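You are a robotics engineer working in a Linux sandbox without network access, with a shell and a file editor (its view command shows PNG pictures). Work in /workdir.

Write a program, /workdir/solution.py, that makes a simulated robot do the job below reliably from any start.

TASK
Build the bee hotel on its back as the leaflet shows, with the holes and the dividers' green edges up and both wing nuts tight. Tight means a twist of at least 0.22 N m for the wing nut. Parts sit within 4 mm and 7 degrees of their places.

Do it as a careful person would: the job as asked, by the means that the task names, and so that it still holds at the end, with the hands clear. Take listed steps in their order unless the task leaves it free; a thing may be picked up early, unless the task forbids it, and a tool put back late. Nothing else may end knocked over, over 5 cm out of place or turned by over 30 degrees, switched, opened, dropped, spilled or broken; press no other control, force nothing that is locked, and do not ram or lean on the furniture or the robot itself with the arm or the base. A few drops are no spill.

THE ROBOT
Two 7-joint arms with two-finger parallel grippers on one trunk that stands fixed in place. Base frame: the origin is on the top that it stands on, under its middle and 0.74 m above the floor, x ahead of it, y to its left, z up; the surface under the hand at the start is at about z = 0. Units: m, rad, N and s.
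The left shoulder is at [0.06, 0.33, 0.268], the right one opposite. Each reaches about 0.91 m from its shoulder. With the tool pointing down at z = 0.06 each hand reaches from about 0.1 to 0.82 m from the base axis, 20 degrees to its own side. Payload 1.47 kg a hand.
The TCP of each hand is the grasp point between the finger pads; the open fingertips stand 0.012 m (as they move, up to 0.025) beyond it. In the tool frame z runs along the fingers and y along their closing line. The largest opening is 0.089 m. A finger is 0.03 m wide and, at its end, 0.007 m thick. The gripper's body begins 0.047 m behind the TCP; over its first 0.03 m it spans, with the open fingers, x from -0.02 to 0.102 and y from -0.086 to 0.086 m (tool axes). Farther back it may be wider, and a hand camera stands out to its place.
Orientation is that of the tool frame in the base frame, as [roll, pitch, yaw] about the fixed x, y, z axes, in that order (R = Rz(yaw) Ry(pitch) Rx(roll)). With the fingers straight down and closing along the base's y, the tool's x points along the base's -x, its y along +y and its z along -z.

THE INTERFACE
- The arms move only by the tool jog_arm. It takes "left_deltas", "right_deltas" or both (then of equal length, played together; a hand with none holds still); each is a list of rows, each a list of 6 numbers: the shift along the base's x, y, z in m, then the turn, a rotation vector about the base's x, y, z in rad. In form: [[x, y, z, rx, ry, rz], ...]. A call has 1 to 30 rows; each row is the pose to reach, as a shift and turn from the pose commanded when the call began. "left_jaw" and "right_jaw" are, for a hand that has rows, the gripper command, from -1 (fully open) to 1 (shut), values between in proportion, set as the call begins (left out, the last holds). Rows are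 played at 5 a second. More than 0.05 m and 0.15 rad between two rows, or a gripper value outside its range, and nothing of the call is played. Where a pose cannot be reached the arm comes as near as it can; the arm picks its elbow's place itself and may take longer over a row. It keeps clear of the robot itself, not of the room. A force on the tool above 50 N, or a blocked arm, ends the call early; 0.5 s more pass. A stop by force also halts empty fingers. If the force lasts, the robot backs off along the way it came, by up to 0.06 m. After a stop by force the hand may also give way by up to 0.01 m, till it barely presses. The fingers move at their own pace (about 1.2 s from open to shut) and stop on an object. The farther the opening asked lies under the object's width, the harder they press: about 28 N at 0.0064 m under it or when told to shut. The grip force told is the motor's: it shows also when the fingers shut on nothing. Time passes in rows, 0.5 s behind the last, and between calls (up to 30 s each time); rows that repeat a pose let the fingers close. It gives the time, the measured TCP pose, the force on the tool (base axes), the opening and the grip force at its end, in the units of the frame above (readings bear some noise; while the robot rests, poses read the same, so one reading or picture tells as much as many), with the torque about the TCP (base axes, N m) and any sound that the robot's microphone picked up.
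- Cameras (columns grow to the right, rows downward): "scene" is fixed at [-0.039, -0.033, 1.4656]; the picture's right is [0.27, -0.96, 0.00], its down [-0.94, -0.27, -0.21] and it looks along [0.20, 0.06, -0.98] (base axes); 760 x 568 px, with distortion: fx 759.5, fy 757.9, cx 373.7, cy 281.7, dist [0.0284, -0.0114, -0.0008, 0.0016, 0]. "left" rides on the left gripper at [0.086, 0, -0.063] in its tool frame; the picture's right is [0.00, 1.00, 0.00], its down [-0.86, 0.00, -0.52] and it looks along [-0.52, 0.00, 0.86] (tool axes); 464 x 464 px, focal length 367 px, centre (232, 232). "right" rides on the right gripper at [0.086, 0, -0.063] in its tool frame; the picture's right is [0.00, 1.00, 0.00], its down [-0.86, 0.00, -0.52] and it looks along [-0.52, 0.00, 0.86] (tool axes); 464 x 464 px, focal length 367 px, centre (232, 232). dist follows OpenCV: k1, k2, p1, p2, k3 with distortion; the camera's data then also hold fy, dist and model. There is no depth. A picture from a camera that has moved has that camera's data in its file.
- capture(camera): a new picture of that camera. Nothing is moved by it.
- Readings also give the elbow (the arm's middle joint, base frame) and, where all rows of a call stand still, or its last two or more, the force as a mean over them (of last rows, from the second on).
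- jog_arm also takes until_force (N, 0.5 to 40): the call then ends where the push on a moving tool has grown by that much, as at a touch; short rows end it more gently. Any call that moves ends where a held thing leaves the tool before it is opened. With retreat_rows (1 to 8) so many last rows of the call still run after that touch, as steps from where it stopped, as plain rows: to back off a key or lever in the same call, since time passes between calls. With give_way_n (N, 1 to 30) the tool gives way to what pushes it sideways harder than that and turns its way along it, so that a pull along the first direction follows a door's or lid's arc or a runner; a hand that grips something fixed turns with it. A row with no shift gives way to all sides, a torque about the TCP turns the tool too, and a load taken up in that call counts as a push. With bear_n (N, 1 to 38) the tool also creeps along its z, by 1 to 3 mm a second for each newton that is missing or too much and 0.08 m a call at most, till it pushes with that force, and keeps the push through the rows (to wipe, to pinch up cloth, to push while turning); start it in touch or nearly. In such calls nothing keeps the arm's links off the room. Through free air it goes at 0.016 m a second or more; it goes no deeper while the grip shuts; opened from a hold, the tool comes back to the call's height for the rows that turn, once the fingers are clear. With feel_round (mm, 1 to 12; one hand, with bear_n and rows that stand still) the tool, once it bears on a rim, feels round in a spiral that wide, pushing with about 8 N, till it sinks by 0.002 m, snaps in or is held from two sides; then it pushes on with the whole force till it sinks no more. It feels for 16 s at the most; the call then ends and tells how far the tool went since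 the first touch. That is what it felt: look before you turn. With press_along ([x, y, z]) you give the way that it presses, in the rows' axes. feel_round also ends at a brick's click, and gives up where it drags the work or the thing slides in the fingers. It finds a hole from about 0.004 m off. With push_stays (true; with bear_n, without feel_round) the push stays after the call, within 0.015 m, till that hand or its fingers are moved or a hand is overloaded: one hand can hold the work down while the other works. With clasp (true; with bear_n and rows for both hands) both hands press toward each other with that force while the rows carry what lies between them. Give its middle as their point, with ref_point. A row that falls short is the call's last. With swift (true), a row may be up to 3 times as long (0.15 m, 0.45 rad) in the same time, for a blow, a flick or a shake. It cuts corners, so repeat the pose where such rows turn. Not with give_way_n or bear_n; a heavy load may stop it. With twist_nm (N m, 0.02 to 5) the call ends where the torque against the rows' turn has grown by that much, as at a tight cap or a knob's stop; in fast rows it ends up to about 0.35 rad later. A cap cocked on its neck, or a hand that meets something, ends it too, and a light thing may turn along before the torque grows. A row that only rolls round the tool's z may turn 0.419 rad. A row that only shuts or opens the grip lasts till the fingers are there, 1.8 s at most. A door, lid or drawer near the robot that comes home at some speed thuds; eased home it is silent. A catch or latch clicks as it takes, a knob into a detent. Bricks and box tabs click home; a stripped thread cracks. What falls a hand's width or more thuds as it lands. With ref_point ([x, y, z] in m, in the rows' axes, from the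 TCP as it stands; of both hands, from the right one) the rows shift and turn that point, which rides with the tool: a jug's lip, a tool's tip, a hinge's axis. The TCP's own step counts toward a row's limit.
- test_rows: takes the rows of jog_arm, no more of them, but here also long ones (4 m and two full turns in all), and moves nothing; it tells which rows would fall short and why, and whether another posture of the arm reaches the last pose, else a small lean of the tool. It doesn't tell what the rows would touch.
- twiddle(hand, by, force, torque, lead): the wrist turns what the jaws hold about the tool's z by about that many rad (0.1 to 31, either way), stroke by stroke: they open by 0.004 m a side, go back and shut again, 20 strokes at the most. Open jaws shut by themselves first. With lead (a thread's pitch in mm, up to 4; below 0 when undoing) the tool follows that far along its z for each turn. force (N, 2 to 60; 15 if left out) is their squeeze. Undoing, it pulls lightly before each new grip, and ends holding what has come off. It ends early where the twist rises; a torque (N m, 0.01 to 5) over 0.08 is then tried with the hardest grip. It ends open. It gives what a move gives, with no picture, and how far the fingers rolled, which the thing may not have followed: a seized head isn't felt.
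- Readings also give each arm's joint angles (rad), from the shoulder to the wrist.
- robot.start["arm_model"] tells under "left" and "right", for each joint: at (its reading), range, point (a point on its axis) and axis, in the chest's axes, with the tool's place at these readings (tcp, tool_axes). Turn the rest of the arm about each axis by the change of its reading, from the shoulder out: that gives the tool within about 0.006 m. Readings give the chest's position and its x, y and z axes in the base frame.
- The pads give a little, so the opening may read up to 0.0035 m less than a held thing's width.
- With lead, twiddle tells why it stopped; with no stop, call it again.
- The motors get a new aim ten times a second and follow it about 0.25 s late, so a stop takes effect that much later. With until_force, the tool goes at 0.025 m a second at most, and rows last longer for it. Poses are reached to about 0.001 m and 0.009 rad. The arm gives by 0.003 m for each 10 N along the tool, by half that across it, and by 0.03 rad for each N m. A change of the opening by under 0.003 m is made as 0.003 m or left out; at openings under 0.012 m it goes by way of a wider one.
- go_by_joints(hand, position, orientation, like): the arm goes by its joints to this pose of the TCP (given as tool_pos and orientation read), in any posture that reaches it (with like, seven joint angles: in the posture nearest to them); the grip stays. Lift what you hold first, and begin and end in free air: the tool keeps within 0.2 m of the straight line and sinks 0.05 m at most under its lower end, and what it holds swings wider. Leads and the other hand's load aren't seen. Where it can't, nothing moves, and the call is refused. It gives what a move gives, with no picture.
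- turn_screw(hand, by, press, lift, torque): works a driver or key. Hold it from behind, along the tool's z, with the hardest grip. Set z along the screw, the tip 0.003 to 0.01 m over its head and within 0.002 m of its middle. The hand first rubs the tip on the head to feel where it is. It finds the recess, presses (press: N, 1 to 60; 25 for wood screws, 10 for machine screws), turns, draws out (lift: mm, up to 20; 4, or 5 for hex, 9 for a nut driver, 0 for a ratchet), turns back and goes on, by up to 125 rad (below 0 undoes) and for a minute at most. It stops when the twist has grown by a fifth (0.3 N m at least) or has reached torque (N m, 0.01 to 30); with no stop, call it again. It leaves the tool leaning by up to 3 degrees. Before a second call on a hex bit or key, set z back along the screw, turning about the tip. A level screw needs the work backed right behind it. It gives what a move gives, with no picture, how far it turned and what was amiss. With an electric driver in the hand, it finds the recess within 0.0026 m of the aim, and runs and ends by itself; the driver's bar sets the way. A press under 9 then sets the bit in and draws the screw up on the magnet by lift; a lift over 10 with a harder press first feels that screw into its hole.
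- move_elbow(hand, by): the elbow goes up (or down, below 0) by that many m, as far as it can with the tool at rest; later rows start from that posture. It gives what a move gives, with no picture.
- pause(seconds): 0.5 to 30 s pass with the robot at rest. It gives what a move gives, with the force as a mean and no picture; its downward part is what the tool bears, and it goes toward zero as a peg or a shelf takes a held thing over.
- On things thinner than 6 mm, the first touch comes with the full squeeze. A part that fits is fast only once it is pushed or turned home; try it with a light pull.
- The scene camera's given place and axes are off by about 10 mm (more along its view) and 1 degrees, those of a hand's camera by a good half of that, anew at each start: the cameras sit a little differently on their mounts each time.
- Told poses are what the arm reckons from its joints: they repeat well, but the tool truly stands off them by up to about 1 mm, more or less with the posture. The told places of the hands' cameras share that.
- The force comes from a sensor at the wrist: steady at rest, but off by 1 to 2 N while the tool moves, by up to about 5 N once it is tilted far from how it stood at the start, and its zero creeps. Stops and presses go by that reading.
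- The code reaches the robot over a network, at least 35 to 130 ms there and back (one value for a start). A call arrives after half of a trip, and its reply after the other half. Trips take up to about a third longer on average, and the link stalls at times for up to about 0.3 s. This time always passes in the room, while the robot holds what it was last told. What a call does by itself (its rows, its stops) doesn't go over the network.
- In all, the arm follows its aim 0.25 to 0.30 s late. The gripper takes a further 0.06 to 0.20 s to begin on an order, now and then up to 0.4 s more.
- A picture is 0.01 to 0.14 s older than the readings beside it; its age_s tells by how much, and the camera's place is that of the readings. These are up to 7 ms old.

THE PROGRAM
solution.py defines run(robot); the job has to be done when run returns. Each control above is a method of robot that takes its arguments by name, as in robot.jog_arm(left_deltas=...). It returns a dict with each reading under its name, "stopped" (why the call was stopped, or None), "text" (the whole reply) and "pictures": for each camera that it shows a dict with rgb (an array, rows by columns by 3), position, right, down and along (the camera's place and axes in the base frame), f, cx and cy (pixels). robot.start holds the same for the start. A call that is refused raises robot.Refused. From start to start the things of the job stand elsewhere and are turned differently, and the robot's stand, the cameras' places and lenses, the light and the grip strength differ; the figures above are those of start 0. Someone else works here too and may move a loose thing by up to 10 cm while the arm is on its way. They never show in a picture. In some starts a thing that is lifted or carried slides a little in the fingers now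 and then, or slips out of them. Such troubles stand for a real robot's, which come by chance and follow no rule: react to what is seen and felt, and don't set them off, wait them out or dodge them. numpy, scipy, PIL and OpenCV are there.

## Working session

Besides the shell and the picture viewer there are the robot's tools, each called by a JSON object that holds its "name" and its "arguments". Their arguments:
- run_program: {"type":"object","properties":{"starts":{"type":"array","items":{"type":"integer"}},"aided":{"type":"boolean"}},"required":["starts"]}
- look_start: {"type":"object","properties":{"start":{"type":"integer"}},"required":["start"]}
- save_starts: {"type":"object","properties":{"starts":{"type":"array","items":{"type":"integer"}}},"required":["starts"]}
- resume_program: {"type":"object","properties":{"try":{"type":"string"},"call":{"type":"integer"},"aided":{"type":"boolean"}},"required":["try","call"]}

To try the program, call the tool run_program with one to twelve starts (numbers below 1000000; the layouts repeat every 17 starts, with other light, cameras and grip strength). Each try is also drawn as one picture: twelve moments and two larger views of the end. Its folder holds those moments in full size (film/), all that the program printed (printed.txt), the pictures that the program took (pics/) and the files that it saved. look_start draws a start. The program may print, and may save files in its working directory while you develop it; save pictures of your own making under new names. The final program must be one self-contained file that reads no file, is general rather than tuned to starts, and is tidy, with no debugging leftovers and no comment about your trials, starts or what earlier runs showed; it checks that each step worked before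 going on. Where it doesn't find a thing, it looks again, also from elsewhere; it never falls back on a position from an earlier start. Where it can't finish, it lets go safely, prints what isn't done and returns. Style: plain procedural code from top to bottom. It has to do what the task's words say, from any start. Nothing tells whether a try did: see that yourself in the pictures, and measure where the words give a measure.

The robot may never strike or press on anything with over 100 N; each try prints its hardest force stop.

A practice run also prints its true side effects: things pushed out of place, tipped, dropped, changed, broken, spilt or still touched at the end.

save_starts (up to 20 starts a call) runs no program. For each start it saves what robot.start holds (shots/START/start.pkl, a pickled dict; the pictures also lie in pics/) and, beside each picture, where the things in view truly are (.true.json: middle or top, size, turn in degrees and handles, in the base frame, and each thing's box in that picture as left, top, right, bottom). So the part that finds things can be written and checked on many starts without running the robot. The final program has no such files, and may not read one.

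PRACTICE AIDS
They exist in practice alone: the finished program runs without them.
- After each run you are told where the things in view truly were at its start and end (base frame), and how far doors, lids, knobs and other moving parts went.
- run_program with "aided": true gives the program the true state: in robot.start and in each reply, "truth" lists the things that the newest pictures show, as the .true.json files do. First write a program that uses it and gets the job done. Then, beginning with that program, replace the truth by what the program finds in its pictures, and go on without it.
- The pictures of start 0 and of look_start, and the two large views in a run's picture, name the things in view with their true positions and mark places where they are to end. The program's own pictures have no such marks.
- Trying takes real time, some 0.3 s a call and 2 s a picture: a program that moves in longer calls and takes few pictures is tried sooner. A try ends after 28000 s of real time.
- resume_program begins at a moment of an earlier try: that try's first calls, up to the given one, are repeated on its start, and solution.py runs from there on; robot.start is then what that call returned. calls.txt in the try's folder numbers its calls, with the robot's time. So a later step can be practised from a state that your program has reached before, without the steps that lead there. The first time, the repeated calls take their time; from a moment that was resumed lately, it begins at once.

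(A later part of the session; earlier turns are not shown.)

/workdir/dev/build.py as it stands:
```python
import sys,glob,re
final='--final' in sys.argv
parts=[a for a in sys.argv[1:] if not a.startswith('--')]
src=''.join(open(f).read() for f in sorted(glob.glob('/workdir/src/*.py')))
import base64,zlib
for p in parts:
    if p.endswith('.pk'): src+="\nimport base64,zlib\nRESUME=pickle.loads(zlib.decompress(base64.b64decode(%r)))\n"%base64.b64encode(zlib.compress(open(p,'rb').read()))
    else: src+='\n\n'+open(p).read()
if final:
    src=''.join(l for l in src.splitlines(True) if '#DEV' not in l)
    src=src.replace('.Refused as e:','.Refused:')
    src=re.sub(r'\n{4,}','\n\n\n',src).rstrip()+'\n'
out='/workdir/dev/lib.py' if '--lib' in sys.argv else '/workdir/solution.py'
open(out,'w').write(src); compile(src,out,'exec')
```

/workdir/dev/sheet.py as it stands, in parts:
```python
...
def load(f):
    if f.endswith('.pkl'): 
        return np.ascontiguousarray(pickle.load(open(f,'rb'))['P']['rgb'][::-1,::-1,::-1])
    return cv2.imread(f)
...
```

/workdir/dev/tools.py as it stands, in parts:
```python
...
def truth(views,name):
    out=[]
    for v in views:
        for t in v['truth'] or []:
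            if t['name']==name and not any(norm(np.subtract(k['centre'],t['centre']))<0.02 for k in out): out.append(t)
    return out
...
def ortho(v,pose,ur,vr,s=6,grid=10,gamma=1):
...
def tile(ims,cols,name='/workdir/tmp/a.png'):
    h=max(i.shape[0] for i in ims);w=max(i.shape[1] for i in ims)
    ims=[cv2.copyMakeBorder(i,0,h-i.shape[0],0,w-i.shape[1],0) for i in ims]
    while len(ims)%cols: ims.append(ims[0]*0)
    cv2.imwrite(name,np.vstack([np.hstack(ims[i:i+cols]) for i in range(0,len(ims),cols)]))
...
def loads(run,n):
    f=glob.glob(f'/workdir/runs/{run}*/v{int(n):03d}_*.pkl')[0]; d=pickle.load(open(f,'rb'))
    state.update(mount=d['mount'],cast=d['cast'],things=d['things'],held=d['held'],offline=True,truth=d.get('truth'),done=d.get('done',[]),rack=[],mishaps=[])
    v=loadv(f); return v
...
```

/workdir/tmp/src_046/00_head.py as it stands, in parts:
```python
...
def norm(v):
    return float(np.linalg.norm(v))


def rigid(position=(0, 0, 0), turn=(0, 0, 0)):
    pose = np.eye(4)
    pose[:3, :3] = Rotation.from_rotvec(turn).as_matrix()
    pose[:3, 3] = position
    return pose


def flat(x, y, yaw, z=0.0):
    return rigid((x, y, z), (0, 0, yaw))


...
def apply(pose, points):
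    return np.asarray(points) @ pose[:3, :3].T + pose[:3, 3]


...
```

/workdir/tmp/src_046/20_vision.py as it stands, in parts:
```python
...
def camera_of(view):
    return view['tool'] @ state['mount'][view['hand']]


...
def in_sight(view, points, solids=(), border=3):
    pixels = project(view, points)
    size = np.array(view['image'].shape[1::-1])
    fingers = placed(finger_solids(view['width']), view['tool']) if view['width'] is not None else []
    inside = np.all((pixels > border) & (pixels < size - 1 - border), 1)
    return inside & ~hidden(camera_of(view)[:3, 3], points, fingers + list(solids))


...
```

{"name": "run_program", "arguments": {"starts": [68,75,76,77,78,79,80,81,82,83,84,85], "aided": true}}

```text
start 68: the program ran to its end; ended at 1010 s after 630 calls; force stops 0; side effects: none; picture: runs/046_start68/film.png
truly, at the start (base frame, m): hotel case middle [0.408, 0.051, 0.053], turned -87.0 degrees; long divider middle [0.318, 0.35, 0.039], turned -90.0 degrees; short divider middle [0.242, 0.35, 0.039], turned -90.0 degrees; short divider middle [0.28, 0.35, 0.039], turned -90.0 degrees; drilled block middle [0.203, 0.121, 0.033], turned 138.0 degrees; drilled block middle [0.512, -0.115, 0.033], turned -31.0 degrees; drilled log middle [0.254, -0.283, 0.033], turned -4.0 degrees; drilled log middle [0.364, -0.208, 0.033], turned -82.0 degrees; cane bundle middle [0.272, -0.195, 0.033], turned 85.0 degrees; cane bundle middle [0.147, -0.131, 0.033], turned -136.0 degrees; mesh guard middle [0.45, 0.432, 0.01], turned 97.0 degrees; wing nut middle [0.217, -0.047, 0.008], turned -136.0 degrees; wing nut middle [0.312, -0.359, 0.008], turned 93.0 degrees; leaflet middle [0.659, 0.16, 0.133], turned -88.0 degrees
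truly, at the end (base frame, m): hotel case middle [0.409, 0.053, 0.053], turned -88.0 degrees; long divider middle [0.377, 0.052, 0.041], turned -88.0 degrees; short divider middle [0.379, 0.023, 0.041], turned -178.0 degrees; short divider middle [0.377, 0.08, 0.041], turned -178.0 degrees; drilled block middle [0.352, -0.005, 0.041], turned -179.0 degrees; drilled block middle [0.403, 0.108, 0.041], turned 2.0 degrees; drilled log middle [0.406, -0.004, 0.041], turned 36.0 degrees; drilled log middle [0.349, 0.107, 0.041], turned -21.0 degrees; cane bundle middle [0.405, 0.051, 0.041], turned 88.0 degrees; cane bundle middle [0.349, 0.049, 0.041], turned -152.0 degrees; mesh guard middle [0.378, 0.052, 0.086], turned 92.0 degrees; wing nut middle [0.374, 0.156, 0.106], turned 171.0 degrees; wing nut middle [0.382, -0.052, 0.106], turned -25.0 degrees

start 75: the program ran to its end; ended at 1031 s after 643 calls; force stops 0; side effects: none; picture: runs/046_start75/film.png
truly, at the start (base frame, m): hotel case middle [0.241, 0.043, 0.053], turned 116.0 degrees; long divider middle [0.318, 0.3, 0.039], turned -90.0 degrees; short divider middle [0.242, 0.3, 0.039], turned -90.0 degrees; short divider middle [0.28, 0.3, 0.039], turned -90.0 degrees; drilled block middle [0.321, -0.368, 0.033], turned -144.0 degrees; drilled block middle [0.411, -0.213, 0.033], turned 118.0 degrees; drilled log middle [0.168, -0.27, 0.033], turned -2.0 degrees; drilled log middle [0.585, -0.311, 0.033], turned 98.0 degrees; cane bundle middle [0.427, -0.139, 0.033], turned 0.0 degrees; cane bundle middle [0.498, 0.082, 0.033], turned 102.0 degrees; mesh guard middle [0.44, 0.355, 0.01], turned -88.0 degrees; wing nut middle [0.467, -0.043, 0.008], turned 151.0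 degrees; wing nut middle [0.279, -0.277, 0.008], turned 167.0 degrees; leaflet middle [0.655, 0.01, 0.133], turned -93.0 degrees
truly, at the end (base frame, m): hotel case middle [0.241, 0.041, 0.053], turned 115.0 degrees; long divider middle [0.27, 0.055, 0.041], turned -65.0 degrees; short divider middle [0.258, 0.081, 0.041], turned 26.0 degrees; short divider middle [0.282, 0.029, 0.041], turned -155.0 degrees; drilled block middle [0.271, 0.117, 0.041], turned -65.0 degrees; drilled block middle [0.269, -0.008, 0.041], turned -63.0 degrees; drilled log middle [0.32, 0.016, 0.041], turned 51.0 degrees; drilled log middle [0.221, 0.093, 0.041], turned 176.0 degrees; cane bundle middle [0.245, 0.042, 0.041], turned 50.0 degrees; cane bundle middle [0.296, 0.066, 0.041], turned 108.0 degrees; mesh guard middle [0.27, 0.055, 0.086], turned 115.0 degrees; wing nut middle [0.225, 0.149, 0.106], turned -122.0 degrees; wing nut middle [0.314, -0.039, 0.106], turned 177.0 degrees

start 76: the program ran to its end; ended at 892 s after 574 calls; force stops 0; side effects: none; picture: runs/046_start76/film.png
truly, at the start (base frame, m): hotel case middle [0.331, 0.152, 0.053], turned -72.0 degrees; long divider middle [0.268, 0.4, 0.039], turned -90.0 degrees; short divider middle [0.192, 0.4, 0.039], turned -90.0 degrees; short divider middle [0.23, 0.4, 0.039], turned -90.0 degrees; drilled block middle [0.35, -0.297, 0.033], turned 173.0 degrees; drilled block middle [0.161, 0.115, 0.033], turned -77.0 degrees; drilled log middle [0.373, -0.128, 0.033], turned 3.0 degrees; drilled log middle [0.405, -0.049, 0.033], turned 105.0 degrees; cane bundle middle [0.263, -0.169, 0.033], turned -80.0 degrees; cane bundle middle [0.187, -0.162, 0.033], turned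 -120.0 degrees; mesh guard middle [0.506, 0.516, 0.01], turned -163.0 degrees; wing nut middle [0.111, 0.18, 0.008], turned 88.0 degrees; wing nut middle [0.091, 0.104, 0.008], turned 135.0 degrees; leaflet middle [0.589, 0.085, 0.133], turned -85.0 degrees
truly, at the end (base frame, m): hotel case middle [0.332, 0.153, 0.053], turned -72.0 degrees; long divider middle [0.302, 0.144, 0.041], turned -72.0 degrees; short divider middle [0.294, 0.17, 0.041], turned 18.0 degrees; short divider middle [0.311, 0.117, 0.041], turned 18.0 degrees; drilled block middle [0.292, 0.081, 0.041], turned -73.0 degrees; drilled block middle [0.313, 0.203, 0.041], turned 18.0 degrees; drilled log middle [0.258, 0.188, 0.041], turned 41.0 degrees; drilled log middle [0.345, 0.099, 0.041], turned 101.0 degrees; cane bundle middle [0.328, 0.15, 0.041], turned -79.0 degrees; cane bundle middle [0.275, 0.135, 0.041], turned -133.0 degrees; mesh guard middle [0.303, 0.143, 0.086], turned 107.0 degrees; wing nut middle [0.271, 0.242, 0.106], turned -99.0 degrees; wing nut middle [0.334, 0.044, 0.106], turned 171.0 degrees

start 77: the program ran to its end; ended at 916 s after 578 calls; force stops 0; side effects: none; picture: runs/046_start77/film.png
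truly, at the start (base frame, m): hotel case middle [0.421, 0.014, 0.053], turned -93.0 degrees; long divider middle [0.318, 0.25, 0.039], turned -90.0 degrees; short divider middle [0.242, 0.25, 0.039], turned -90.0 degrees; short divider middle [0.28, 0.25, 0.039], turned -90.0 degrees; drilled block middle [0.319, -0.267, 0.033], turned -126.0 degrees; drilled block middle [0.223, 0.084, 0.033], turned 139.0 degrees; drilled log middle [0.098, -0.052, 0.033], turned 161.0 degrees; drilled log middle [0.274, -0.378, 0.033], turned 72.0 degrees; cane bundle middle [0.186, -0.048, 0.033], turned -102.0 degrees; cane bundle middle [0.555, -0.381, 0.033], turned 120.0 degrees; mesh guard middle [0.547, 0.3, 0.01], turned -135.0 degrees; wing nut middle [0.351, -0.178, 0.008], turned 179.0 degrees; wing nut middle [0.462, -0.154, 0.008], turned -176.0 degrees; leaflet middle [0.657, -0.116, 0.133], turned -94.0 degrees
truly, at the end (base frame, m): hotel case middle [0.421, 0.014, 0.053], turned -94.0 degrees; long divider middle [0.39, 0.016, 0.041], turned -94.0 degrees; short divider middle [0.388, -0.012, 0.041], turned 176.0 degrees; short divider middle [0.393, 0.044, 0.041], turned -4.0 degrees; drilled block middle [0.421, 0.068, 0.041], turned -94.0 degrees; drilled block middle [0.358, -0.038, 0.041], turned 86.0 degrees; drilled log middle [0.415, -0.041, 0.041], turned -155.0 degrees; drilled log middle [0.366, 0.074, 0.041], turned 146.0 degrees; cane bundle middle [0.418, 0.015, 0.041], turned -155.0 degrees; cane bundle middle [0.363, 0.018, 0.041], turned -89.0 degrees; mesh guard middle [0.39, 0.015, 0.086], turned 85.0 degrees; wing nut middle [0.398, 0.12, 0.106], turned 172.0 degrees; wing nut middle [0.383, -0.088, 0.106], turned -28.0 degrees

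start 78: the program ran to its end; ended at 978 s after 591 calls; force stops 0; side effects: none; picture: runs/046_start78/film.png
truly, at the start (base frame, m): hotel case middle [0.385, 0.023, 0.053], turned -87.0 degrees; long divider middle [0.318, 0.25, 0.039], turned -90.0 degrees; short divider middle [0.242, 0.25, 0.039], turned -90.0 degrees; short divider middle [0.28, 0.25, 0.039], turned -90.0 degrees; drilled block middle [0.613, -0.258, 0.033], turned -175.0 degrees; drilled block middle [0.212, -0.341, 0.033], turned -161.0 degrees; drilled log middle [0.545, -0.236, 0.033], turned 86.0 degrees; drilled log middle [0.146, -0.131, 0.033], turned -148.0 degrees; cane bundle middle [0.328, -0.3, 0.033], turned -131.0 degrees; cane bundle middle [0.343, -0.183, 0.033], turned 66.0 degrees; mesh guard middle [0.445, 0.309, 0.01], turned -93.0 degrees; wing nut middle [0.252, -0.143, 0.008], turned 123.0 degrees; wing nut middle [0.203, 0.086, 0.008], turned 71.0 degrees; leaflet middle [0.637, 0.05, 0.133], turned -90.0 degrees
truly, at the end (base frame, m): hotel case middle [0.384, 0.02, 0.053], turned -88.0 degrees; long divider middle [0.353, 0.019, 0.041], turned -88.0 degrees; short divider middle [0.355, -0.009, 0.041], turned -178.0 degrees; short divider middle [0.353, 0.047, 0.041], turned 2.0 degrees; drilled block middle [0.327, -0.038, 0.041], turned -88.0 degrees; drilled block middle [0.378, 0.077, 0.041], turned -87.0 degrees; drilled log middle [0.324, 0.075, 0.041], turned 152.0 degrees; drilled log middle [0.384, -0.037, 0.041], turned -154.0 degrees; cane bundle middle [0.38, 0.02, 0.041], turned -83.0 degrees; cane bundle middle [0.324, 0.017, 0.041], turned 97.0 degrees; mesh guard middle [0.353, 0.019, 0.086], turned -88.0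 degrees; wing nut middle [0.357, -0.085, 0.106], turned 38.0 degrees; wing nut middle [0.349, 0.123, 0.106], turned -113.0 degrees

start 79: the program ran to its end; ended at 903 s after 547 calls; force stops 0; side effects: none; picture: runs/046_start79/film.png
truly, at the start (base frame, m): hotel case middle [0.382, 0.117, 0.053], turned -89.0 degrees; long divider middle [0.318, 0.35, 0.039], turned -90.0 degrees; short divider middle [0.242, 0.35, 0.039], turned -90.0 degrees; short divider middle [0.28, 0.35, 0.039], turned -90.0 degrees; drilled block middle [0.208, -0.02, 0.033], turned 38.0 degrees; drilled block middle [0.371, -0.133, 0.033], turned 102.0 degrees; drilled log middle [0.147, -0.113, 0.033], turned 17.0 degrees; drilled log middle [0.316, -0.215, 0.033], turned 64.0 degrees; cane bundle middle [0.57, -0.245, 0.033], turned -175.0 degrees; cane bundle middle [0.405, -0.275, 0.033], turned -152.0 degrees; mesh guard middle [0.454, 0.407, 0.01], turned -93.0 degrees; wing nut middle [0.386, -0.032, 0.008], turned 159.0 degrees; wing nut middle [0.19, 0.17, 0.008], turned -36.0 degrees; leaflet middle [0.652, 0.161, 0.133], turned -89.0 degrees
truly, at the end (base frame, m): hotel case middle [0.382, 0.118, 0.053], turned -90.0 degrees; long divider middle [0.351, 0.118, 0.041], turned -90.0 degrees; short divider middle [0.35, 0.146, 0.041], turned -180.0 degrees; short divider middle [0.35, 0.09, 0.041], turned -180.0 degrees; drilled block middle [0.38, 0.173, 0.041], turned 91.0 degrees; drilled block middle [0.323, 0.062, 0.041], turned 179.0 degrees; drilled log middle [0.378, 0.063, 0.041], turned -26.0 degrees; drilled log middle [0.324, 0.174, 0.041], turned 95.0 degrees; cane bundle middle [0.378, 0.119, 0.041], turned -150.0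 degrees; cane bundle middle [0.322, 0.119, 0.041], turned -84.0 degrees; mesh guard middle [0.351, 0.118, 0.086], turned 90.0 degrees; wing nut middle [0.35, 0.222, 0.106], turned -177.0 degrees; wing nut middle [0.351, 0.014, 0.106], turned -58.0 degrees

start 80: the program ran to its end; ended at 1007 s after 605 calls; force stops 0; side effects: none; picture: runs/046_start80/film.png
truly, at the start (base frame, m): hotel case middle [0.406, 0.11, 0.053], turned -77.0 degrees; long divider middle [0.318, 0.35, 0.039], turned -90.0 degrees; short divider middle [0.242, 0.35, 0.039], turned -90.0 degrees; short divider middle [0.28, 0.35, 0.039], turned -90.0 degrees; drilled block middle [0.214, 0.202, 0.033], turned 104.0 degrees; drilled block middle [0.278, -0.187, 0.033], turned -144.0 degrees; drilled log middle [0.221, -0.038, 0.033], turned -96.0 degrees; drilled log middle [0.459, -0.114, 0.033], turned -63.0 degrees; cane bundle middle [0.327, -0.296, 0.033], turned 50.0 degrees; cane bundle middle [0.489, -0.271, 0.033], turned 76.0 degrees; mesh guard middle [0.421, 0.425, 0.01], turned -84.0 degrees; wing nut middle [0.131, -0.036, 0.008], turned -19.0 degrees; wing nut middle [0.174, -0.221, 0.008], turned -123.0 degrees; leaflet middle [0.661, 0.095, 0.133], turned -93.0 degrees
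truly, at the end (base frame, m): hotel case middle [0.4, 0.11, 0.053], turned -74.0 degrees; long divider middle [0.37, 0.101, 0.041], turned -74.0 degrees; short divider middle [0.363, 0.127, 0.041], turned -164.0 degrees; short divider middle [0.379, 0.075, 0.041], turned -163.0 degrees; drilled block middle [0.381, 0.161, 0.041], turned 106.0 degrees; drilled block middle [0.359, 0.041, 0.041], turned -74.0 degrees; drilled log middle [0.413, 0.055, 0.041], turned -68.0 degrees; drilled log middle [0.327, 0.147, 0.041], turned -14.0 degrees; cane bundle middle [0.397, 0.108, 0.041], turned 112.0 degrees; cane bundle middle [0.343, 0.093, 0.041], turned 166.0 degrees; mesh guard middle [0.37, 0.1, 0.086], turned 107.0 degrees; wing nut middle [0.4, 0.001, 0.106], turned 40.0 degrees; wing nut middle [0.341, 0.201, 0.106], turned 18.0 degrees

start 81: the program ran to its end; ended at 923 s after 568 calls; force stops 0; side effects: none; picture: runs/046_start81/film.png
truly, at the start (base frame, m): hotel case middle [0.351, 0.059, 0.053], turned -89.0 degrees; long divider middle [0.318, 0.3, 0.039], turned -90.0 degrees; short divider middle [0.242, 0.3, 0.039], turned -90.0 degrees; short divider middle [0.28, 0.3, 0.039], turned -90.0 degrees; drilled block middle [0.407, -0.156, 0.033], turned -99.0 degrees; drilled block middle [0.49, -0.137, 0.033], turned 160.0 degrees; drilled log middle [0.346, -0.31, 0.033], turned 121.0 degrees; drilled log middle [0.121, -0.162, 0.033], turned -58.0 degrees; cane bundle middle [0.264, -0.38, 0.033], turned -38.0 degrees; cane bundle middle [0.326, -0.133, 0.033], turned 174.0 degrees; mesh guard middle [0.571, 0.414, 0.01], turned 33.0 degrees; wing nut middle [0.43, -0.264, 0.008], turned 44.0 degrees;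 wing nut middle [0.16, -0.022, 0.008], turned 41.0 degrees; leaflet middle [0.654, 0.0, 0.133], turned -85.0 degrees
truly, at the end (base frame, m): hotel case middle [0.349, 0.059, 0.053], turned -90.0 degrees; long divider middle [0.318, 0.059, 0.041], turned -90.0 degrees; short divider middle [0.318, 0.031, 0.041], turned 0.0 degrees; short divider middle [0.318, 0.087, 0.041], turned 0.0 degrees; drilled block middle [0.291, 0.003, 0.041], turned 0.0 degrees; drilled block middle [0.345, 0.115, 0.041], turned -91.0 degrees; drilled log middle [0.29, 0.115, 0.041], turned -146.0 degrees; drilled log middle [0.347, 0.002, 0.041], turned -34.0 degrees; cane bundle middle [0.291, 0.059, 0.041], turned 25.0 degrees; cane bundle middle [0.347, 0.058, 0.041], turned 154.0 degrees; mesh guard middle [0.318, 0.058, 0.086], turned -90.0 degrees; wing nut middle [0.319, 0.163, 0.106], turned 4.0 degrees; wing nut middle [0.318, -0.045, 0.106], turned 122.0 degrees

start 82: the program ran to its end; ended at 917 s after 563 calls; force stops 0; side effects: none; picture: runs/046_start82/film.png
truly, at the start (base frame, m): hotel case middle [0.383, -0.103, 0.053], turned 75.0 degrees; long divider middle [0.318, 0.2, 0.039], turned -90.0 degrees; short divider middle [0.242, 0.2, 0.039], turned -90.0 degrees; short divider middle [0.28, 0.2, 0.039], turned -90.0 degrees; drilled block middle [0.132, -0.129, 0.033], turned -65.0 degrees; drilled block middle [0.322, -0.291, 0.033], turned -153.0 degrees; drilled log middle [0.269, -0.43, 0.033], turned 175.0 degrees; drilled log middle [0.495, -0.374, 0.033], turned 44.0 degrees; cane bundle middle [0.514, -0.475, 0.033], turned 70.0 degrees; mesh guard middle [0.433, 0.22, 0.01], turned -82.0 degrees; wing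 nut middle [0.336, -0.378, 0.008], turned 132.0 degrees; wing nut middle [0.381, -0.481, 0.008], turned -58.0 degrees; leaflet middle [0.664, -0.078, 0.133], turned -94.0 degrees
truly, at the end (base frame, m): hotel case middle [0.382, -0.104, 0.053], turned 75.0 degrees; long divider middle [0.412, -0.113, 0.041], turned -105.0 degrees; short divider middle [0.42, -0.086, 0.041], turned 165.0 degrees; short divider middle [0.405, -0.14, 0.041], turned -15.0 degrees; drilled block middle [0.454, -0.066, 0.041], turned -105.0 degrees; drilled block middle [0.371, -0.158, 0.041], turned 164.0 degrees; drilled log middle [0.401, -0.052, 0.041], turned -100.0 degrees; drilled log middle [0.425, -0.173, 0.041], turned 67.0 degrees; cane bundle middle [0.44, -0.12, 0.041], turned 68.0 degrees; cane bundle middle [0.385, -0.105, 0.041], turned 134.0 degrees; mesh guard middle [0.413, -0.114, 0.086], turned -106.0 degrees; wing nut middle [0.44, -0.012, 0.106], turned -134.0 degrees; wing nut middle [0.384, -0.213, 0.106], turned 139.0 degrees

start 83: the program ran to its end; ended at 905 s after 560 calls; force stops 0; side effects: none; picture: runs/046_start83/film.png
truly, at the start (base frame, m): hotel case middle [0.312, 0.042, 0.053], turned -176.0 degrees; long divider middle [0.268, 0.3, 0.039], turned -90.0 degrees; short divider middle [0.192, 0.3, 0.039], turned -90.0 degrees; short divider middle [0.23, 0.3, 0.039], turned -90.0 degrees; drilled block middle [0.228, -0.353, 0.033], turned 57.0 degrees; drilled block middle [0.344, -0.155, 0.033], turned -79.0 degrees; drilled log middle [0.419, -0.106, 0.033], turned 90.0 degrees; drilled log middle [0.136, -0.16, 0.033], turned 180.0 degrees; cane bundle middle [0.407, -0.302, 0.033], turned -172.0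 degrees; cane bundle middle [0.314, -0.275, 0.033], turned 9.0 degrees; mesh guard middle [0.397, 0.32, 0.01], turned 95.0 degrees; wing nut middle [0.263, -0.181, 0.008], turned -52.0 degrees; leaflet middle [0.61, 0.143, 0.133], turned -92.0 degrees
truly, at the end (base frame, m): hotel case middle [0.311, 0.043, 0.053], turned -175.0 degrees; long divider middle [0.308, 0.074, 0.041], turned -175.0 degrees; short divider middle [0.281, 0.071, 0.041], turned 95.0 degrees; short divider middle [0.337, 0.076, 0.041], turned 95.0 degrees; drilled block middle [0.368, 0.049, 0.041], turned 95.0 degrees; drilled block middle [0.251, 0.096, 0.041], turned -176.0 degrees; drilled log middle [0.362, 0.107, 0.041], turned 59.0 degrees; drilled log middle [0.254, 0.042, 0.041], turned -109.0 degrees; cane bundle middle [0.31, 0.046, 0.041], turned -115.0 degrees; cane bundle middle [0.308, 0.101, 0.041], turned 65.0 degrees; mesh guard middle [0.309, 0.073, 0.086], turned -175.0 degrees; wing nut middle [0.412, 0.083, 0.106], turned -113.0 degrees; wing nut middle [0.205, 0.065, 0.106], turned 98.0 degrees

start 84: the program ran to its end; ended at 984 s after 603 calls; force stops 0; side effects: none; picture: runs/046_start84/film.png
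truly, at the start (base frame, m): hotel case middle [0.225, -0.045, 0.053], turned -58.0 degrees; long divider middle [0.318, 0.25, 0.039], turned -90.0 degrees; short divider middle [0.242, 0.25, 0.039], turned -90.0 degrees; short divider middle [0.28, 0.25, 0.039], turned -90.0 degrees; drilled block middle [0.439, -0.009, 0.033], turned -56.0 degrees; drilled block middle [0.171, -0.263, 0.033], turned 50.0 degrees; drilled log middle [0.472, -0.179, 0.033], turned 104.0 degrees; drilled log middle [0.488, -0.312, 0.033], turned 91.0 degrees; cane bundle middle [0.393, -0.388, 0.033], turned 171.0 degrees; cane bundle middle [0.388, -0.245, 0.033], turned 49.0 degrees; mesh guard middle [0.563, 0.295, 0.01], turned 2.0 degrees; wing nut middle [0.461, -0.074, 0.008], turned -19.0 degrees; wing nut middle [0.288, -0.296, 0.008], turned 64.0 degrees; leaflet middle [0.656, -0.043, 0.133], turned -90.0 degrees
truly, at the end (base frame, m): hotel case middle [0.225, -0.044, 0.053], turned -58.0 degrees; long divider middle [0.198, -0.06, 0.041], turned -58.0 degrees; short divider middle [0.184, -0.037, 0.041], turned 32.0 degrees; short divider middle [0.213, -0.084, 0.041], turned -148.0 degrees; drilled block middle [0.205, -0.123, 0.041], turned -60.0 degrees; drilled block middle [0.193, 0.002, 0.041], turned 121.0 degrees; drilled log middle [0.252, -0.091, 0.041], turned 54.0 degrees; drilled log middle [0.145, -0.029, 0.041], turned -178.0 degrees; cane bundle middle [0.221, -0.046, 0.041], turned -110.0 degrees; cane bundle middle [0.173, -0.076, 0.041], turned 70.0 degrees; mesh guard middle [0.198, -0.061, 0.086], turned -58.0 degrees; wing nut middle [0.253, -0.149, 0.106], turned 124.0 degrees; wing nut middle [0.143, 0.028, 0.106], turned 5.0 degrees

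start 85: the program ran to its end; ended at 899 s after 560 calls; force stops 0; side effects: none; picture: runs/046_start85/film.png
truly, at the start (base frame, m): hotel case middle [0.408, 0.051, 0.053], turned -87.0 degrees; long divider middle [0.318, 0.35, 0.039], turned -90.0 degrees; short divider middle [0.242, 0.35, 0.039], turned -90.0 degrees; short divider middle [0.28, 0.35, 0.039], turned -90.0 degrees; drilled block middle [0.203, 0.121, 0.033], turned 138.0 degrees; drilled block middle [0.512, -0.115, 0.033], turned -31.0 degrees; drilled log middle [0.254, -0.283, 0.033], turned -4.0 degrees; drilled log middle [0.364, -0.208, 0.033], turned -82.0 degrees; cane bundle middle [0.272, -0.195, 0.033], turned 85.0 degrees; cane bundle middle [0.147, -0.131, 0.033], turned -136.0 degrees; mesh guard middle [0.45, 0.432, 0.01], turned 97.0 degrees; wing nut middle [0.217, -0.047, 0.008], turned -136.0 degrees; wing nut middle [0.312, -0.359, 0.008], turned 93.0 degrees; leaflet middle [0.659, 0.16, 0.133], turned -88.0 degrees
truly, at the end (base frame, m): hotel case middle [0.407, 0.053, 0.053], turned -89.0 degrees; long divider middle [0.376, 0.052, 0.041], turned -89.0 degrees; short divider middle [0.377, 0.024, 0.041], turned -179.0 degrees; short divider middle [0.375, 0.08, 0.041], turned -179.0 degrees; drilled block middle [0.349, -0.005, 0.041], turned 89.0 degrees; drilled block middle [0.402, 0.107, 0.041], turned 2.0 degrees; drilled log middle [0.404, -0.004, 0.041], turned 34.0 degrees; drilled log middle [0.347, 0.107, 0.041], turned -28.0 degrees; cane bundle middle [0.403, 0.053, 0.041], turned 87.0 degrees; cane bundle middle [0.349, 0.05, 0.041], turned -154.0 degrees; mesh guard middle [0.376, 0.052, 0.086], turned -89.0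 degrees; wing nut middle [0.373, 0.156, 0.106], turned -114.0 degrees; wing nut middle [0.378, -0.052, 0.106], turned 155.0 degrees
```

```bash
cd /workdir/dev; python3 sum.py 046 | grep -v "not recog\|straighten\|no route\|NOTE set down\|left the tool" | cut -c1-175
```

```text
== 046_start68
   short divide | 125 216s in hand 0.8235 [-2.2 0. 0. ] [ 0. 0. -0.2] width 0.0059 TRUE [ 1.3 0.2 -2.7] yaw 0.6 tilt 3
   short divide | 125 216s TROUBLE the short divider has slid in the fingers
   block left c | 167 283s TROUBLE the block has slipped out of the fingers
   guard left c | 324 507s TROUBLE the guard has slipped out of the fingers
   guard left c | 344 532s in hand 0.5738 [0.8 0. 0.5] [ 0. 0. -0.1] width 0.02 TRUE [-0.1 -0.3 0.6] yaw 0.3 tilt 0
   guard left c | 346 535s in hand 0.534 [-0. -0. -0.] [-0. 0. 0.] width 0.02 TRUE [ 0.2 -0.3 -0.3] yaw 0.3 tilt 0
   standing nut | 386 600s TROUBLE the standing nut has slipped out of the fingers
   failed tests 1 ; last: 627 1003s checkpoint 12
== 046_start75
   short divide | 122 205s in hand 0.5108 [-11.5 -0.9 0. ] [-0. 0. 1.7] width 0.0061 TRUE [ -4.2 -2.9 -17.5] yaw -1.2 tilt 4
   short divide | 122 205s TROUBLE the short divider has slid in the fingers
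   short divide | 147 249s in hand 0.4686 [-11.5 1.5 -0. ] [-0. -0. -2.4] width 0.0061 TRUE [ -4.1 -0.5 -18.3] yaw 3.0 tilt 12
   short divide | 147 249s TROUBLE the short divider has slid in the fingers
   standing nut | 373 608s in hand 0.838 [-1.3 -0.1 0. ] [ 0. -0. -4.7] width 0.0372 TRUE [-1. -1.1 0.3] yaw -5.0 tilt 3
   lying nut ri | 472 769s near 0.032 0.0004 [-1.3781 0.7199] -0.0156 TRUE [-19.5 66.7 0. ] yaw 18.6 tilt 90
   lying nut ri | 472 769s TROUBLE the lying nut is not between the fingers
   nut on its | 489 790s TROUBLE the grip on the nut on its left wing is not as it should be
   nut on its | 507 812s TROUBLE the grip on the nut on its left wing is not as it should be
   nut on its | 514 821s TROUBLE the nut on its left wing does not stand as it did
   failed tests 1 ; last: 640 1024s checkpoint 12
== 046_start76
   failed tests 23 ; last: 571 884s checkpoint 12
== 046_start77
   standing nut | 321 511s near 0.032 0.005 [-0.8777 0.2837] -0.0149 TRUE [ 20.6 -75.7 -0.5] yaw 4.0 tilt 0
   standing nut | 321 511s TROUBLE the standing nut is not between the fingers
   standing nut | 481 759s in hand 0.8795 [ 0.4 -0.1 -0. ] [ 0. 3. -1.1] width 0.0374 TRUE [ 0.6 0.2 -0.5] yaw -1.6 tilt 4
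   failed tests 2 ; last: 575 910s checkpoint 12
== 046_start78
   log right co | 218 360s in hand 0.9301 [-1.9 -0.1 1.3] [ 0. -0. 0.4] width 0.0467 TRUE [1.4 0.5 1.4] yaw 0.2 tilt 0
   cane bundle  | 259 418s TROUBLE the cane bundle has slipped out of the fingers
   guard left c | 322 519s in hand 0.6448 [-0.4 -0.1 3.5] [0. 4.4 0. ] width 0.02 TRUE [-0.5 -0.7 0.5] yaw -0.3 tilt 5
   failed tests 1 ; last: 588 970s checkpoint 12
== 046_start79
   failed tests 0 ; last: 544 898s checkpoint 12
== 046_start80
   short divide | 127 225s in hand 1.0 [-1.8 0.1 0. ] [ 0. 0. -0.] width 0.0061 TRUE [ 0.4 0.6 -1.4] yaw 0.1 tilt 3
   short divide | 127 225s TROUBLE the short divider has slid in the fingers
   block right  | 175 303s in hand 0.9004 [-0.4 -0.1 3. ] [-0. 0. -0.2] width 0.0472 TRUE [-0.2 0.3 1.1] yaw -0.2 tilt 0
   cane bundle  | 255 422s near 0.032 0.1294 [2.7986 3.193 ] 0.0653 TRUE [-79.7 -44.7 0.5] yaw 13.2 tilt 0
   cane bundle  | 255 422s TROUBLE the cane bundle is not between the fingers
   standing nut | 362 594s in hand 0.8052 [-0.1 -0.3 -0. ] [ 0. 0. -4.9] width 0.0371 TRUE [0.3 0.6 0.7] yaw -5.0 tilt 4
   standing nut | 380 620s in hand 0.7984 [ 0.2 -0.2 0. ] [-0.1 2.5 -4.4] width 0.0371 TRUE [-0. 0.2 -0. ] yaw -8.6 tilt 6
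   standing nut | 473 787s case 0.807 [ 0.1038 -6.603 ] 3.599 TRUE [0.9 0.5 0.5] yaw 0.2 tilt 0
   failed tests 2 ; last: 602 1002s checkpoint 12
== 046_start81
   short divide | 106 181s fell short [ 0.0364 -0.0004 -0.0596] [ 0.0013 -0.0017 0.0015] [-0.225, -1.988, 1.333, 2.796, 1.417, 1.501, 0.134]
   short divide | 106 181s down: short by 68.289 force [ 0.1 -0.4 -0.6]
   short divide | 116 197s down: short by 31.9875 force [ 0.2 -0.2 -0.4]
   short divide | 126 214s NOTE pressed 1.8414
   short divide | 130 225s NOTE pressed 1.6414
   failed tests 1 ; last: 565 916s checkpoint 12
== 046_start82
   short divide | 107 187s down: short by 32.3892 force [ 0.1 -0.3 1.6]
   short divide | 111 191s sits short divider 0.5278 [ 3.0667 -0.1024] -0.7037 TRUE [ 2.7 -0.7 33. ] yaw 0.5 tilt 0
   short divide | 117 205s NOTE pressed 1.5414
   short divide | 121 215s NOTE pressed 1.5414
   failed tests 1 ; last: 560 911s checkpoint 12
== 046_start83
   block left c | 142 242s near 0.032 0.0559 [-1.9033 2.1515] -0.1061 TRUE [ 56.5 -34.7 0.5] yaw 4.1 tilt 0
   block left c | 142 242s TROUBLE the block is not between the fingers
   failed tests 0 ; last: 557 897s checkpoint 12
== 046_start84
   short divide | 102 180s NOTE glare
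   short divide | 104 183s TROUBLE the short divider cannot be brought over its place
   cane bundle  | 292 472s near 0.032 0.0512 [-0.7501 -3.6737] 0.0691 TRUE [ -3.7 -96.5 0.5] yaw -11.4 tilt 0
   cane bundle  | 292 472s TROUBLE the cane bundle is not between the fingers
   failed tests 6 ; last: 600 976s checkpoint 12
== 046_start85
   standing nut | 321 509s near 0.032 0.0056 [ 0.7607 -2.1709] -0.0167 TRUE [-71.1 -54.7 -0.5] yaw -20.3 tilt 0
   standing nut | 321 509s TROUBLE the standing nut is not between the fingers
   failed tests 1 ; last: 557 892s checkpoint 12
```

```bash
cd /workdir; sed -n '/^10[0-9] /,/^17[0-9] /p' runs/046_start75/log.txt | grep -v "seen\|test:" | cut -c1-190 | head -50; echo; sed -n '/^9[0-9] /,/^10[5-9] /p' runs/046_start84/log.txt | grep -v "seen\|test:" | cut -c1-190 | head -24; echo;  sed -n '/^9[0-9] /,/^11[7-9] /p' runs/046_start81/log.txt | grep -v "seen\|test:\|case\|in hand" | cut -c1-190 | head -24
```

```text
100 171s    in hand 0.9996 [ 0.1 -0.   0. ] [ 0.  -0.   0.2] width 0.0061 TRUE [-0.4 -0.6  0.7] yaw 0.1 tilt 0
100 171s    case 0.9142 [-0.2789 -0.4571] 0.013 TRUE [0.  0.2 0.5] yaw 0.4 tilt 0
101 173s    aimed [ 0.0979  0.3608 -0.5087] 0.291
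102 173s    in hand 1.0 [ 0. -0.  0.] [-0. -0.  0.] width 0.0061 TRUE [-0.3 -0.7 -0.2] yaw -0.3 tilt 0
102 173s    case 0.8943 [ 0.1126 -0.0629] -0.0229 TRUE [0.  0.1 0.5] yaw 0.5 tilt 0
103 174s    aimed [ 0.003   0.1409 -0.4147] 0.307
104 181s    stop: stopped in row 30 (right hand): the force on the tool changed by as much as was asked; the commanded pose now 
104 181s    down: short by -0.6147 force [ 0.1  0.3 -0.1]
108 185s    case 0.9025 [ 0.1993 -0.0702] -0.1006 TRUE [ 0.1 -1.2  0.5] yaw -0.4 tilt 0
108 185s    sits short divider 0.9886 [0.4044 0.167 ] -0.1385 TRUE [ 0.4 -0.9  0. ] yaw -0.3 tilt 0
108 185s checkpoint 2
110 188s pick short divider right cost 1.7324 at [0.2417 0.3007] lean 0.55 [0.745, 0.248, 0.513, 2.224, 0.344, 0.19, -0.681]
114 192s    near 0.032 0.9459 [0.2543 0.0443] 0.0002 TRUE [ 0.3 -0.7  0. ] yaw -0.1 tilt 0
116 195s    near 0 0.8117 [-0.0259 -0.2101] -0.0006 TRUE [ 0.1 -0.7  0. ] yaw -0.1 tilt 0
118 198s    side push 0.0998 0.0061
118 198s    width 0.0061 force [ 0.5 -0.3  0. ]
121 205s put short divider cost 1.3637 [0.028 0.   ] 0 0 [0.581, 0.522, 0.476, 1.524, 0.075, 1.607, -2.546]
122 205s    in hand 0.5108 [-11.5  -0.9   0. ] [-0.   0.   1.7] width 0.0061 TRUE [ -4.2  -2.9 -17.5] yaw -1.2 tilt 4
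122 205s TROUBLE the short divider has slid in the fingers
122 205s checkpoint 2
126 219s    stop: stopped in row 22 (right hand): the force on the tool changed by as much as was asked; the commanded pose now 
126 219s    NOTE set down [0.42 0.14] [-4.39800e-01 -8.70000e-03  1.57962e+01] [-0.4  0.   0.4]
134 229s pick short divider right cost 0.2057 at [0.42 0.14] lean 0.55 [0.983, 0.201, 0.173, 2.147, -0.857, 0.682, 1.684]
138 232s    near 0.032 0.8889 [ 0.1957 -0.02  ] -0.0003 TRUE [-0.3 -0.6  0. ] yaw 0.1 tilt 0
140 235s    near 0 0.7583 [0.0501 0.1108] 0.0006 TRUE [-0.3 -0.7  0. ] yaw 0.1 tilt 0
142 238s    side push 0.1471 0.0061
142 238s    width 0.0061 force [ 0.   0.1 -0.2]
146 249s put short divider cost 1.3637 [0.028 0.   ] 0 0 [0.646, 0.504, 0.387, 1.527, 0.11, 1.606, -2.574]
147 249s    in hand 0.4686 [-11.5   1.5  -0. ] [-0.  -0.  -2.4] width 0.0061 TRUE [ -4.1  -0.5 -18.3] yaw 3.0 tilt 12
147 249s TROUBLE the short divider has slid in the fingers
147 249s checkpoint 2
151 262s    stop: stopped in row 22 (right hand): the force on the tool changed by as much as was asked; the commanded pose now 
151 262s    NOTE set down [0.42 0.14] [ 0.0602 -0.1087 14.3962] [-0.4  0.4  0.9]
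159 272s pick short divider right cost 0.7057 at [0.42 0.14] lean 0.55 [1.061, 0.201, 0.087, 2.147, -0.833, 0.674, 1.665]
163 276s    near 0.032 0.8745 [0.1937 0.0477] -0.0009 TRUE [ 0.3 -0.6  0. ] yaw 0.2 tilt 0
165 279s    near 0 0.7496 [ 0.2029 -0.0319] 0.0006 TRUE [ 0.1 -0.5  0. ] yaw 0.2 tilt 0
167 281s    side push -0.1751 0.0061
167 281s    width 0.0061 force [ 0.   0.3 -0.1]
171 291s put short divider cost 1.3637 [0.028 0.   ] 0 0 [0.731, 0.49, 0.276, 1.524, 0.155, 1.613, -2.606]

90 165s pick short divider left cost 2.0085 at [0.2803 0.2499] lean 0.55 [-0.133, -0.698, -0.351, 2.887, 0.312, 1.157, -2.114]
94 168s    near 0.032 0.9302 [-0.0073  0.2083] 0.0007 TRUE [ 0.3 -0.   0. ] yaw 0.1 tilt 0
96 172s    near 0 0.7993 [0.018  0.0407] 0.0006 TRUE [ 0.4 -0.   0. ] yaw 0.0 tilt 0
98 174s    side push -0.2001 0.006
98 174s    width 0.006 force [-0.8 -0.5 -0.5]
101 180s put short divider cost 0.3661 [0.028 0.   ] 0 0 [0.585, -0.012, 0.305, 2.236, 0.632, 1.084, -2.037]
102 180s    NOTE glare
102 180s    case 0.9627 [ 0.0175 -0.5116] -0.0101 TRUE [0.5 0.3 0.5] yaw -0.3 tilt 0
103 182s    stop: stopped in row 7 (left hand): the force on the tool changed by as much as was asked; the commanded pose now li
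104 183s TROUBLE the short divider cannot be brought over its place
104 183s checkpoint 1
107 191s    stop: stopped in row 20 (left hand): the force on the tool changed by as much as was asked; the commanded pose now l

90 159s pick short divider left cost 2.1995 at [0.2813 0.2988] lean 0.55 [-0.672, -0.517, 0.03, 2.772, 0.468, 1.278, -2.443]
94 163s    near 0.032 0.9643 [-0.0755  0.0673] 0.0011 TRUE [0.  0.6 0. ] yaw -0.0 tilt 0
96 166s    near 0 0.8218 [0.1393 0.2854] -0.0002 TRUE [0.3 0.4 0. ] yaw -0.0 tilt 0
98 168s    side push -0.0 0.006
98 168s    width 0.006 force [ 0.4 -0.2  0.1]
101 175s put short divider cost 0.1465 [-0.028  0.   ] 0 0 [-0.202, -1.714, 1.197, 2.765, 1.183, 1.297, 0.173]
103 177s    aimed [-0.3768  0.1998  0.0931] 1.183
105 179s    aimed [-0.4798 -0.2795  0.289 ] 1.323
106 181s    fell short [ 0.0364 -0.0004 -0.0596] [ 0.0013 -0.0017  0.0015] [-0.225, -1.988, 1.333, 2.796, 1.417, 1.501, 0.134]
106 181s    down: short by 68.289 force [ 0.1 -0.4 -0.6]
107 182s    NOTE straighten left False [-0.232, -1.913, 1.285, 2.786, 1.349, 1.447, 0.129]
111 188s put short divider cost 0.1434 [-0.028  0.   ] 0 0 [0.368, -0.833, 0.757, 2.873, 0.115, 0.63, 0.937]
113 190s    aimed [-0.246  -0.4093 -0.4069] 0.492
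115 192s    aimed [-0.0983  0.2435  0.0875] 0.501
116 197s    stop: stopped in row 19 (left hand): the force on the tool changed by as much as was asked; the commanded pose now l
116 197s    down: short by 31.9875 force [ 0.2 -0.2 -0.4]
120 201s    sits short divider 0.9951 [-0.4392  0.4087] -0.0603 TRUE [-0.1 -0.3  0. ] yaw -0.5 tilt 0
126 214s    stop: stopped in row 4 (left hand): the force on the tool changed by as much as was asked; the commanded pose now li
126 214s    NOTE pressed 1.8414
130 225s    stop: stopped in row 3 (left hand): the force on the tool changed by as much as was asked; the commanded pose now li
130 225s    NOTE pressed 1.6414
132 228s checkpoint 2
134 232s pick short divider left cost 1.0435 at [0.2422 0.2996] lean 0.55 [0.466, -1.534, -1.197, 2.815, -0.654, 1.553, -1.391]
138 235s    near 0.032 0.9365 [-0.3044  0.1565] -0.0009 TRUE [0.5 1.1 0. ] yaw 0.1 tilt 0
```

```bash
cd /workdir/dev; cat > leaf2.py <<'EOF'
from tools import *
import sys
ims=[]
for r in sorted(glob.glob('/workdir/runs/046_*')):
    name=r.split('/')[-1]
    ns=[int(os.path.basename(f)[1:4]) for f in sorted(glob.glob(r+'/v0[0-6]*.pkl'))]
    vs=[loads(name,n) for n in ns]
    t=truth(vs,'leaflet')
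    if not t: print(r,'none'); continue
    t=t[0]
    pose=flat(*t['centre'][:2],np.radians(t['yaw']),t['centre'][2])@rigid(turn=(np.arctan2(0.81,0.587),0,0))
    def merit(v):
        pts=apply(pose,[(x,y,0) for x in (-.2,-.1,0,.1,.2) for y in (-.16,-.08,0)])
        return in_sight(v,pts).sum()-norm(camera_of(v)[:3,3]-pose[:3,3])
    v=max(vs,key=merit)
    im=ortho(v,pose,(-220,220),(-175,20),s=1.3,grid=1000); cv2.putText(im,name[9:],(5,30),0,0.7,(0,0,255),2)
    ims.append(im)
tile(ims,3)
EOF
python3 build.py --lib >/dev/null 2>&1 || (cd .. && python3 dev/build.py --lib); python3 leaf2.py
```

```text
(no output)
```

View /workdir/tmp/a.png

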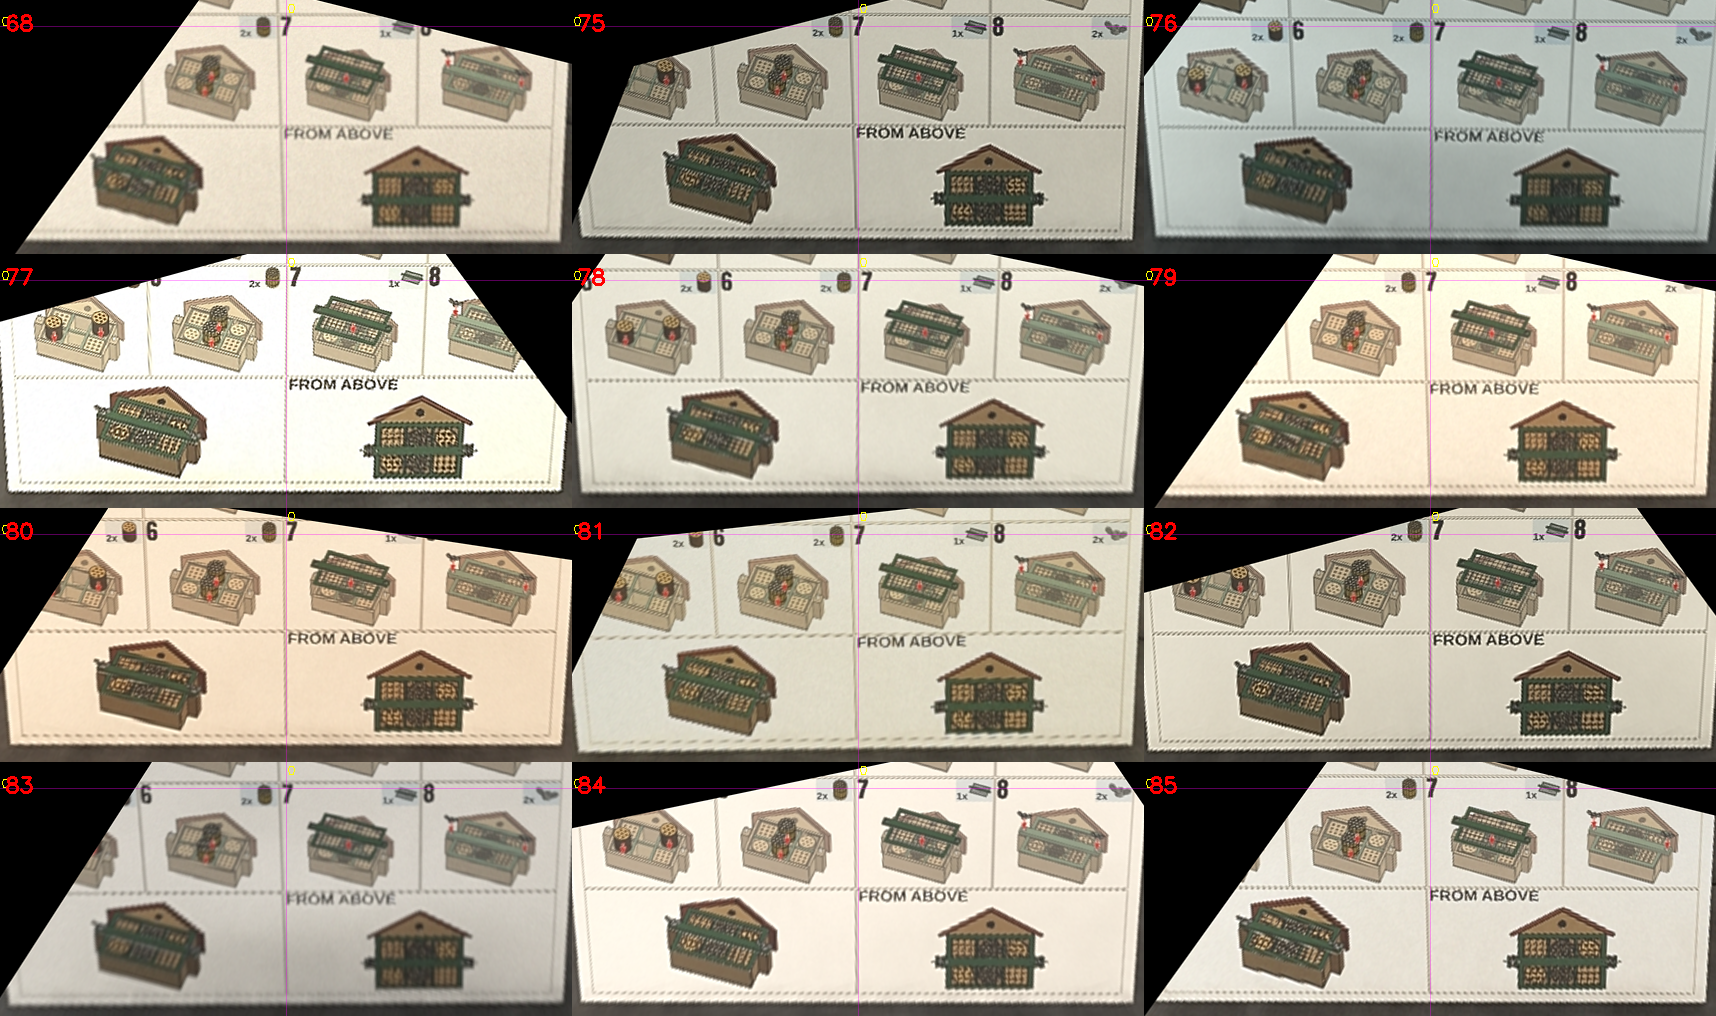

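```bash
cd /workdir; ls runs | head -12; ls tmp | head -40; ls runs/00[1-3]*/ | head -40
```

```text
002_start1
003_start2
004_start2
005_start13
006_start0
007_start1
007_start2
007_start3
007_start4
007_start5
007_start6
007_start7
a.png
b.png
o.py
sheet0.png
sheet12.png
sheet6.png
src_020
src_028
src_030
src_037
src_046
t4.pk
runs/002_start1/:
pics

runs/003_start2/:
calls.txt
cane_bundle.pkl
case0.pkl
case1.pkl
case2.pkl
div0.pkl
div1.pkl
div2.pkl
drilled_block.pkl
drilled_log.pkl
film
film.png
g0.pkl
g1.pkl
leaf.pkl
leaf0.pkl
leaf1.pkl
leaf2.pkl
leaf3.pkl
leaf4.pkl
n0.pkl
n1.pkl
n2.pkl
n3.pkl
pics
printed.txt
solution.py
```

```bash
cd /workdir; python3 - <<'EOF'
import pickle,cv2,numpy as np
ims=[]
for n in ('leaf','leaf0','leaf1','leaf2','leaf3','leaf4'):
    d=pickle.load(open(f'runs/003_start2/{n}.pkl','rb'))
    def find(d):
        if isinstance(d,dict):
            if 'rgb' in d: return d['rgb']
            for v in d.values():
                r=find(v)
                if r is not None: return r
        if isinstance(d,(list,tuple)):
            for v in d:
                r=find(v)
                if r is not None: return r
    im=np.ascontiguousarray(find(d)[::-1,::-1,::-1]); ims.append(cv2.resize(im,(520,520),interpolation=cv2.INTER_CUBIC))
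cv2.imwrite('tmp/a.png',np.vstack([np.hstack(ims[:3]),np.hstack(ims[3:])]))
EOF
```

```text
(no output)
```

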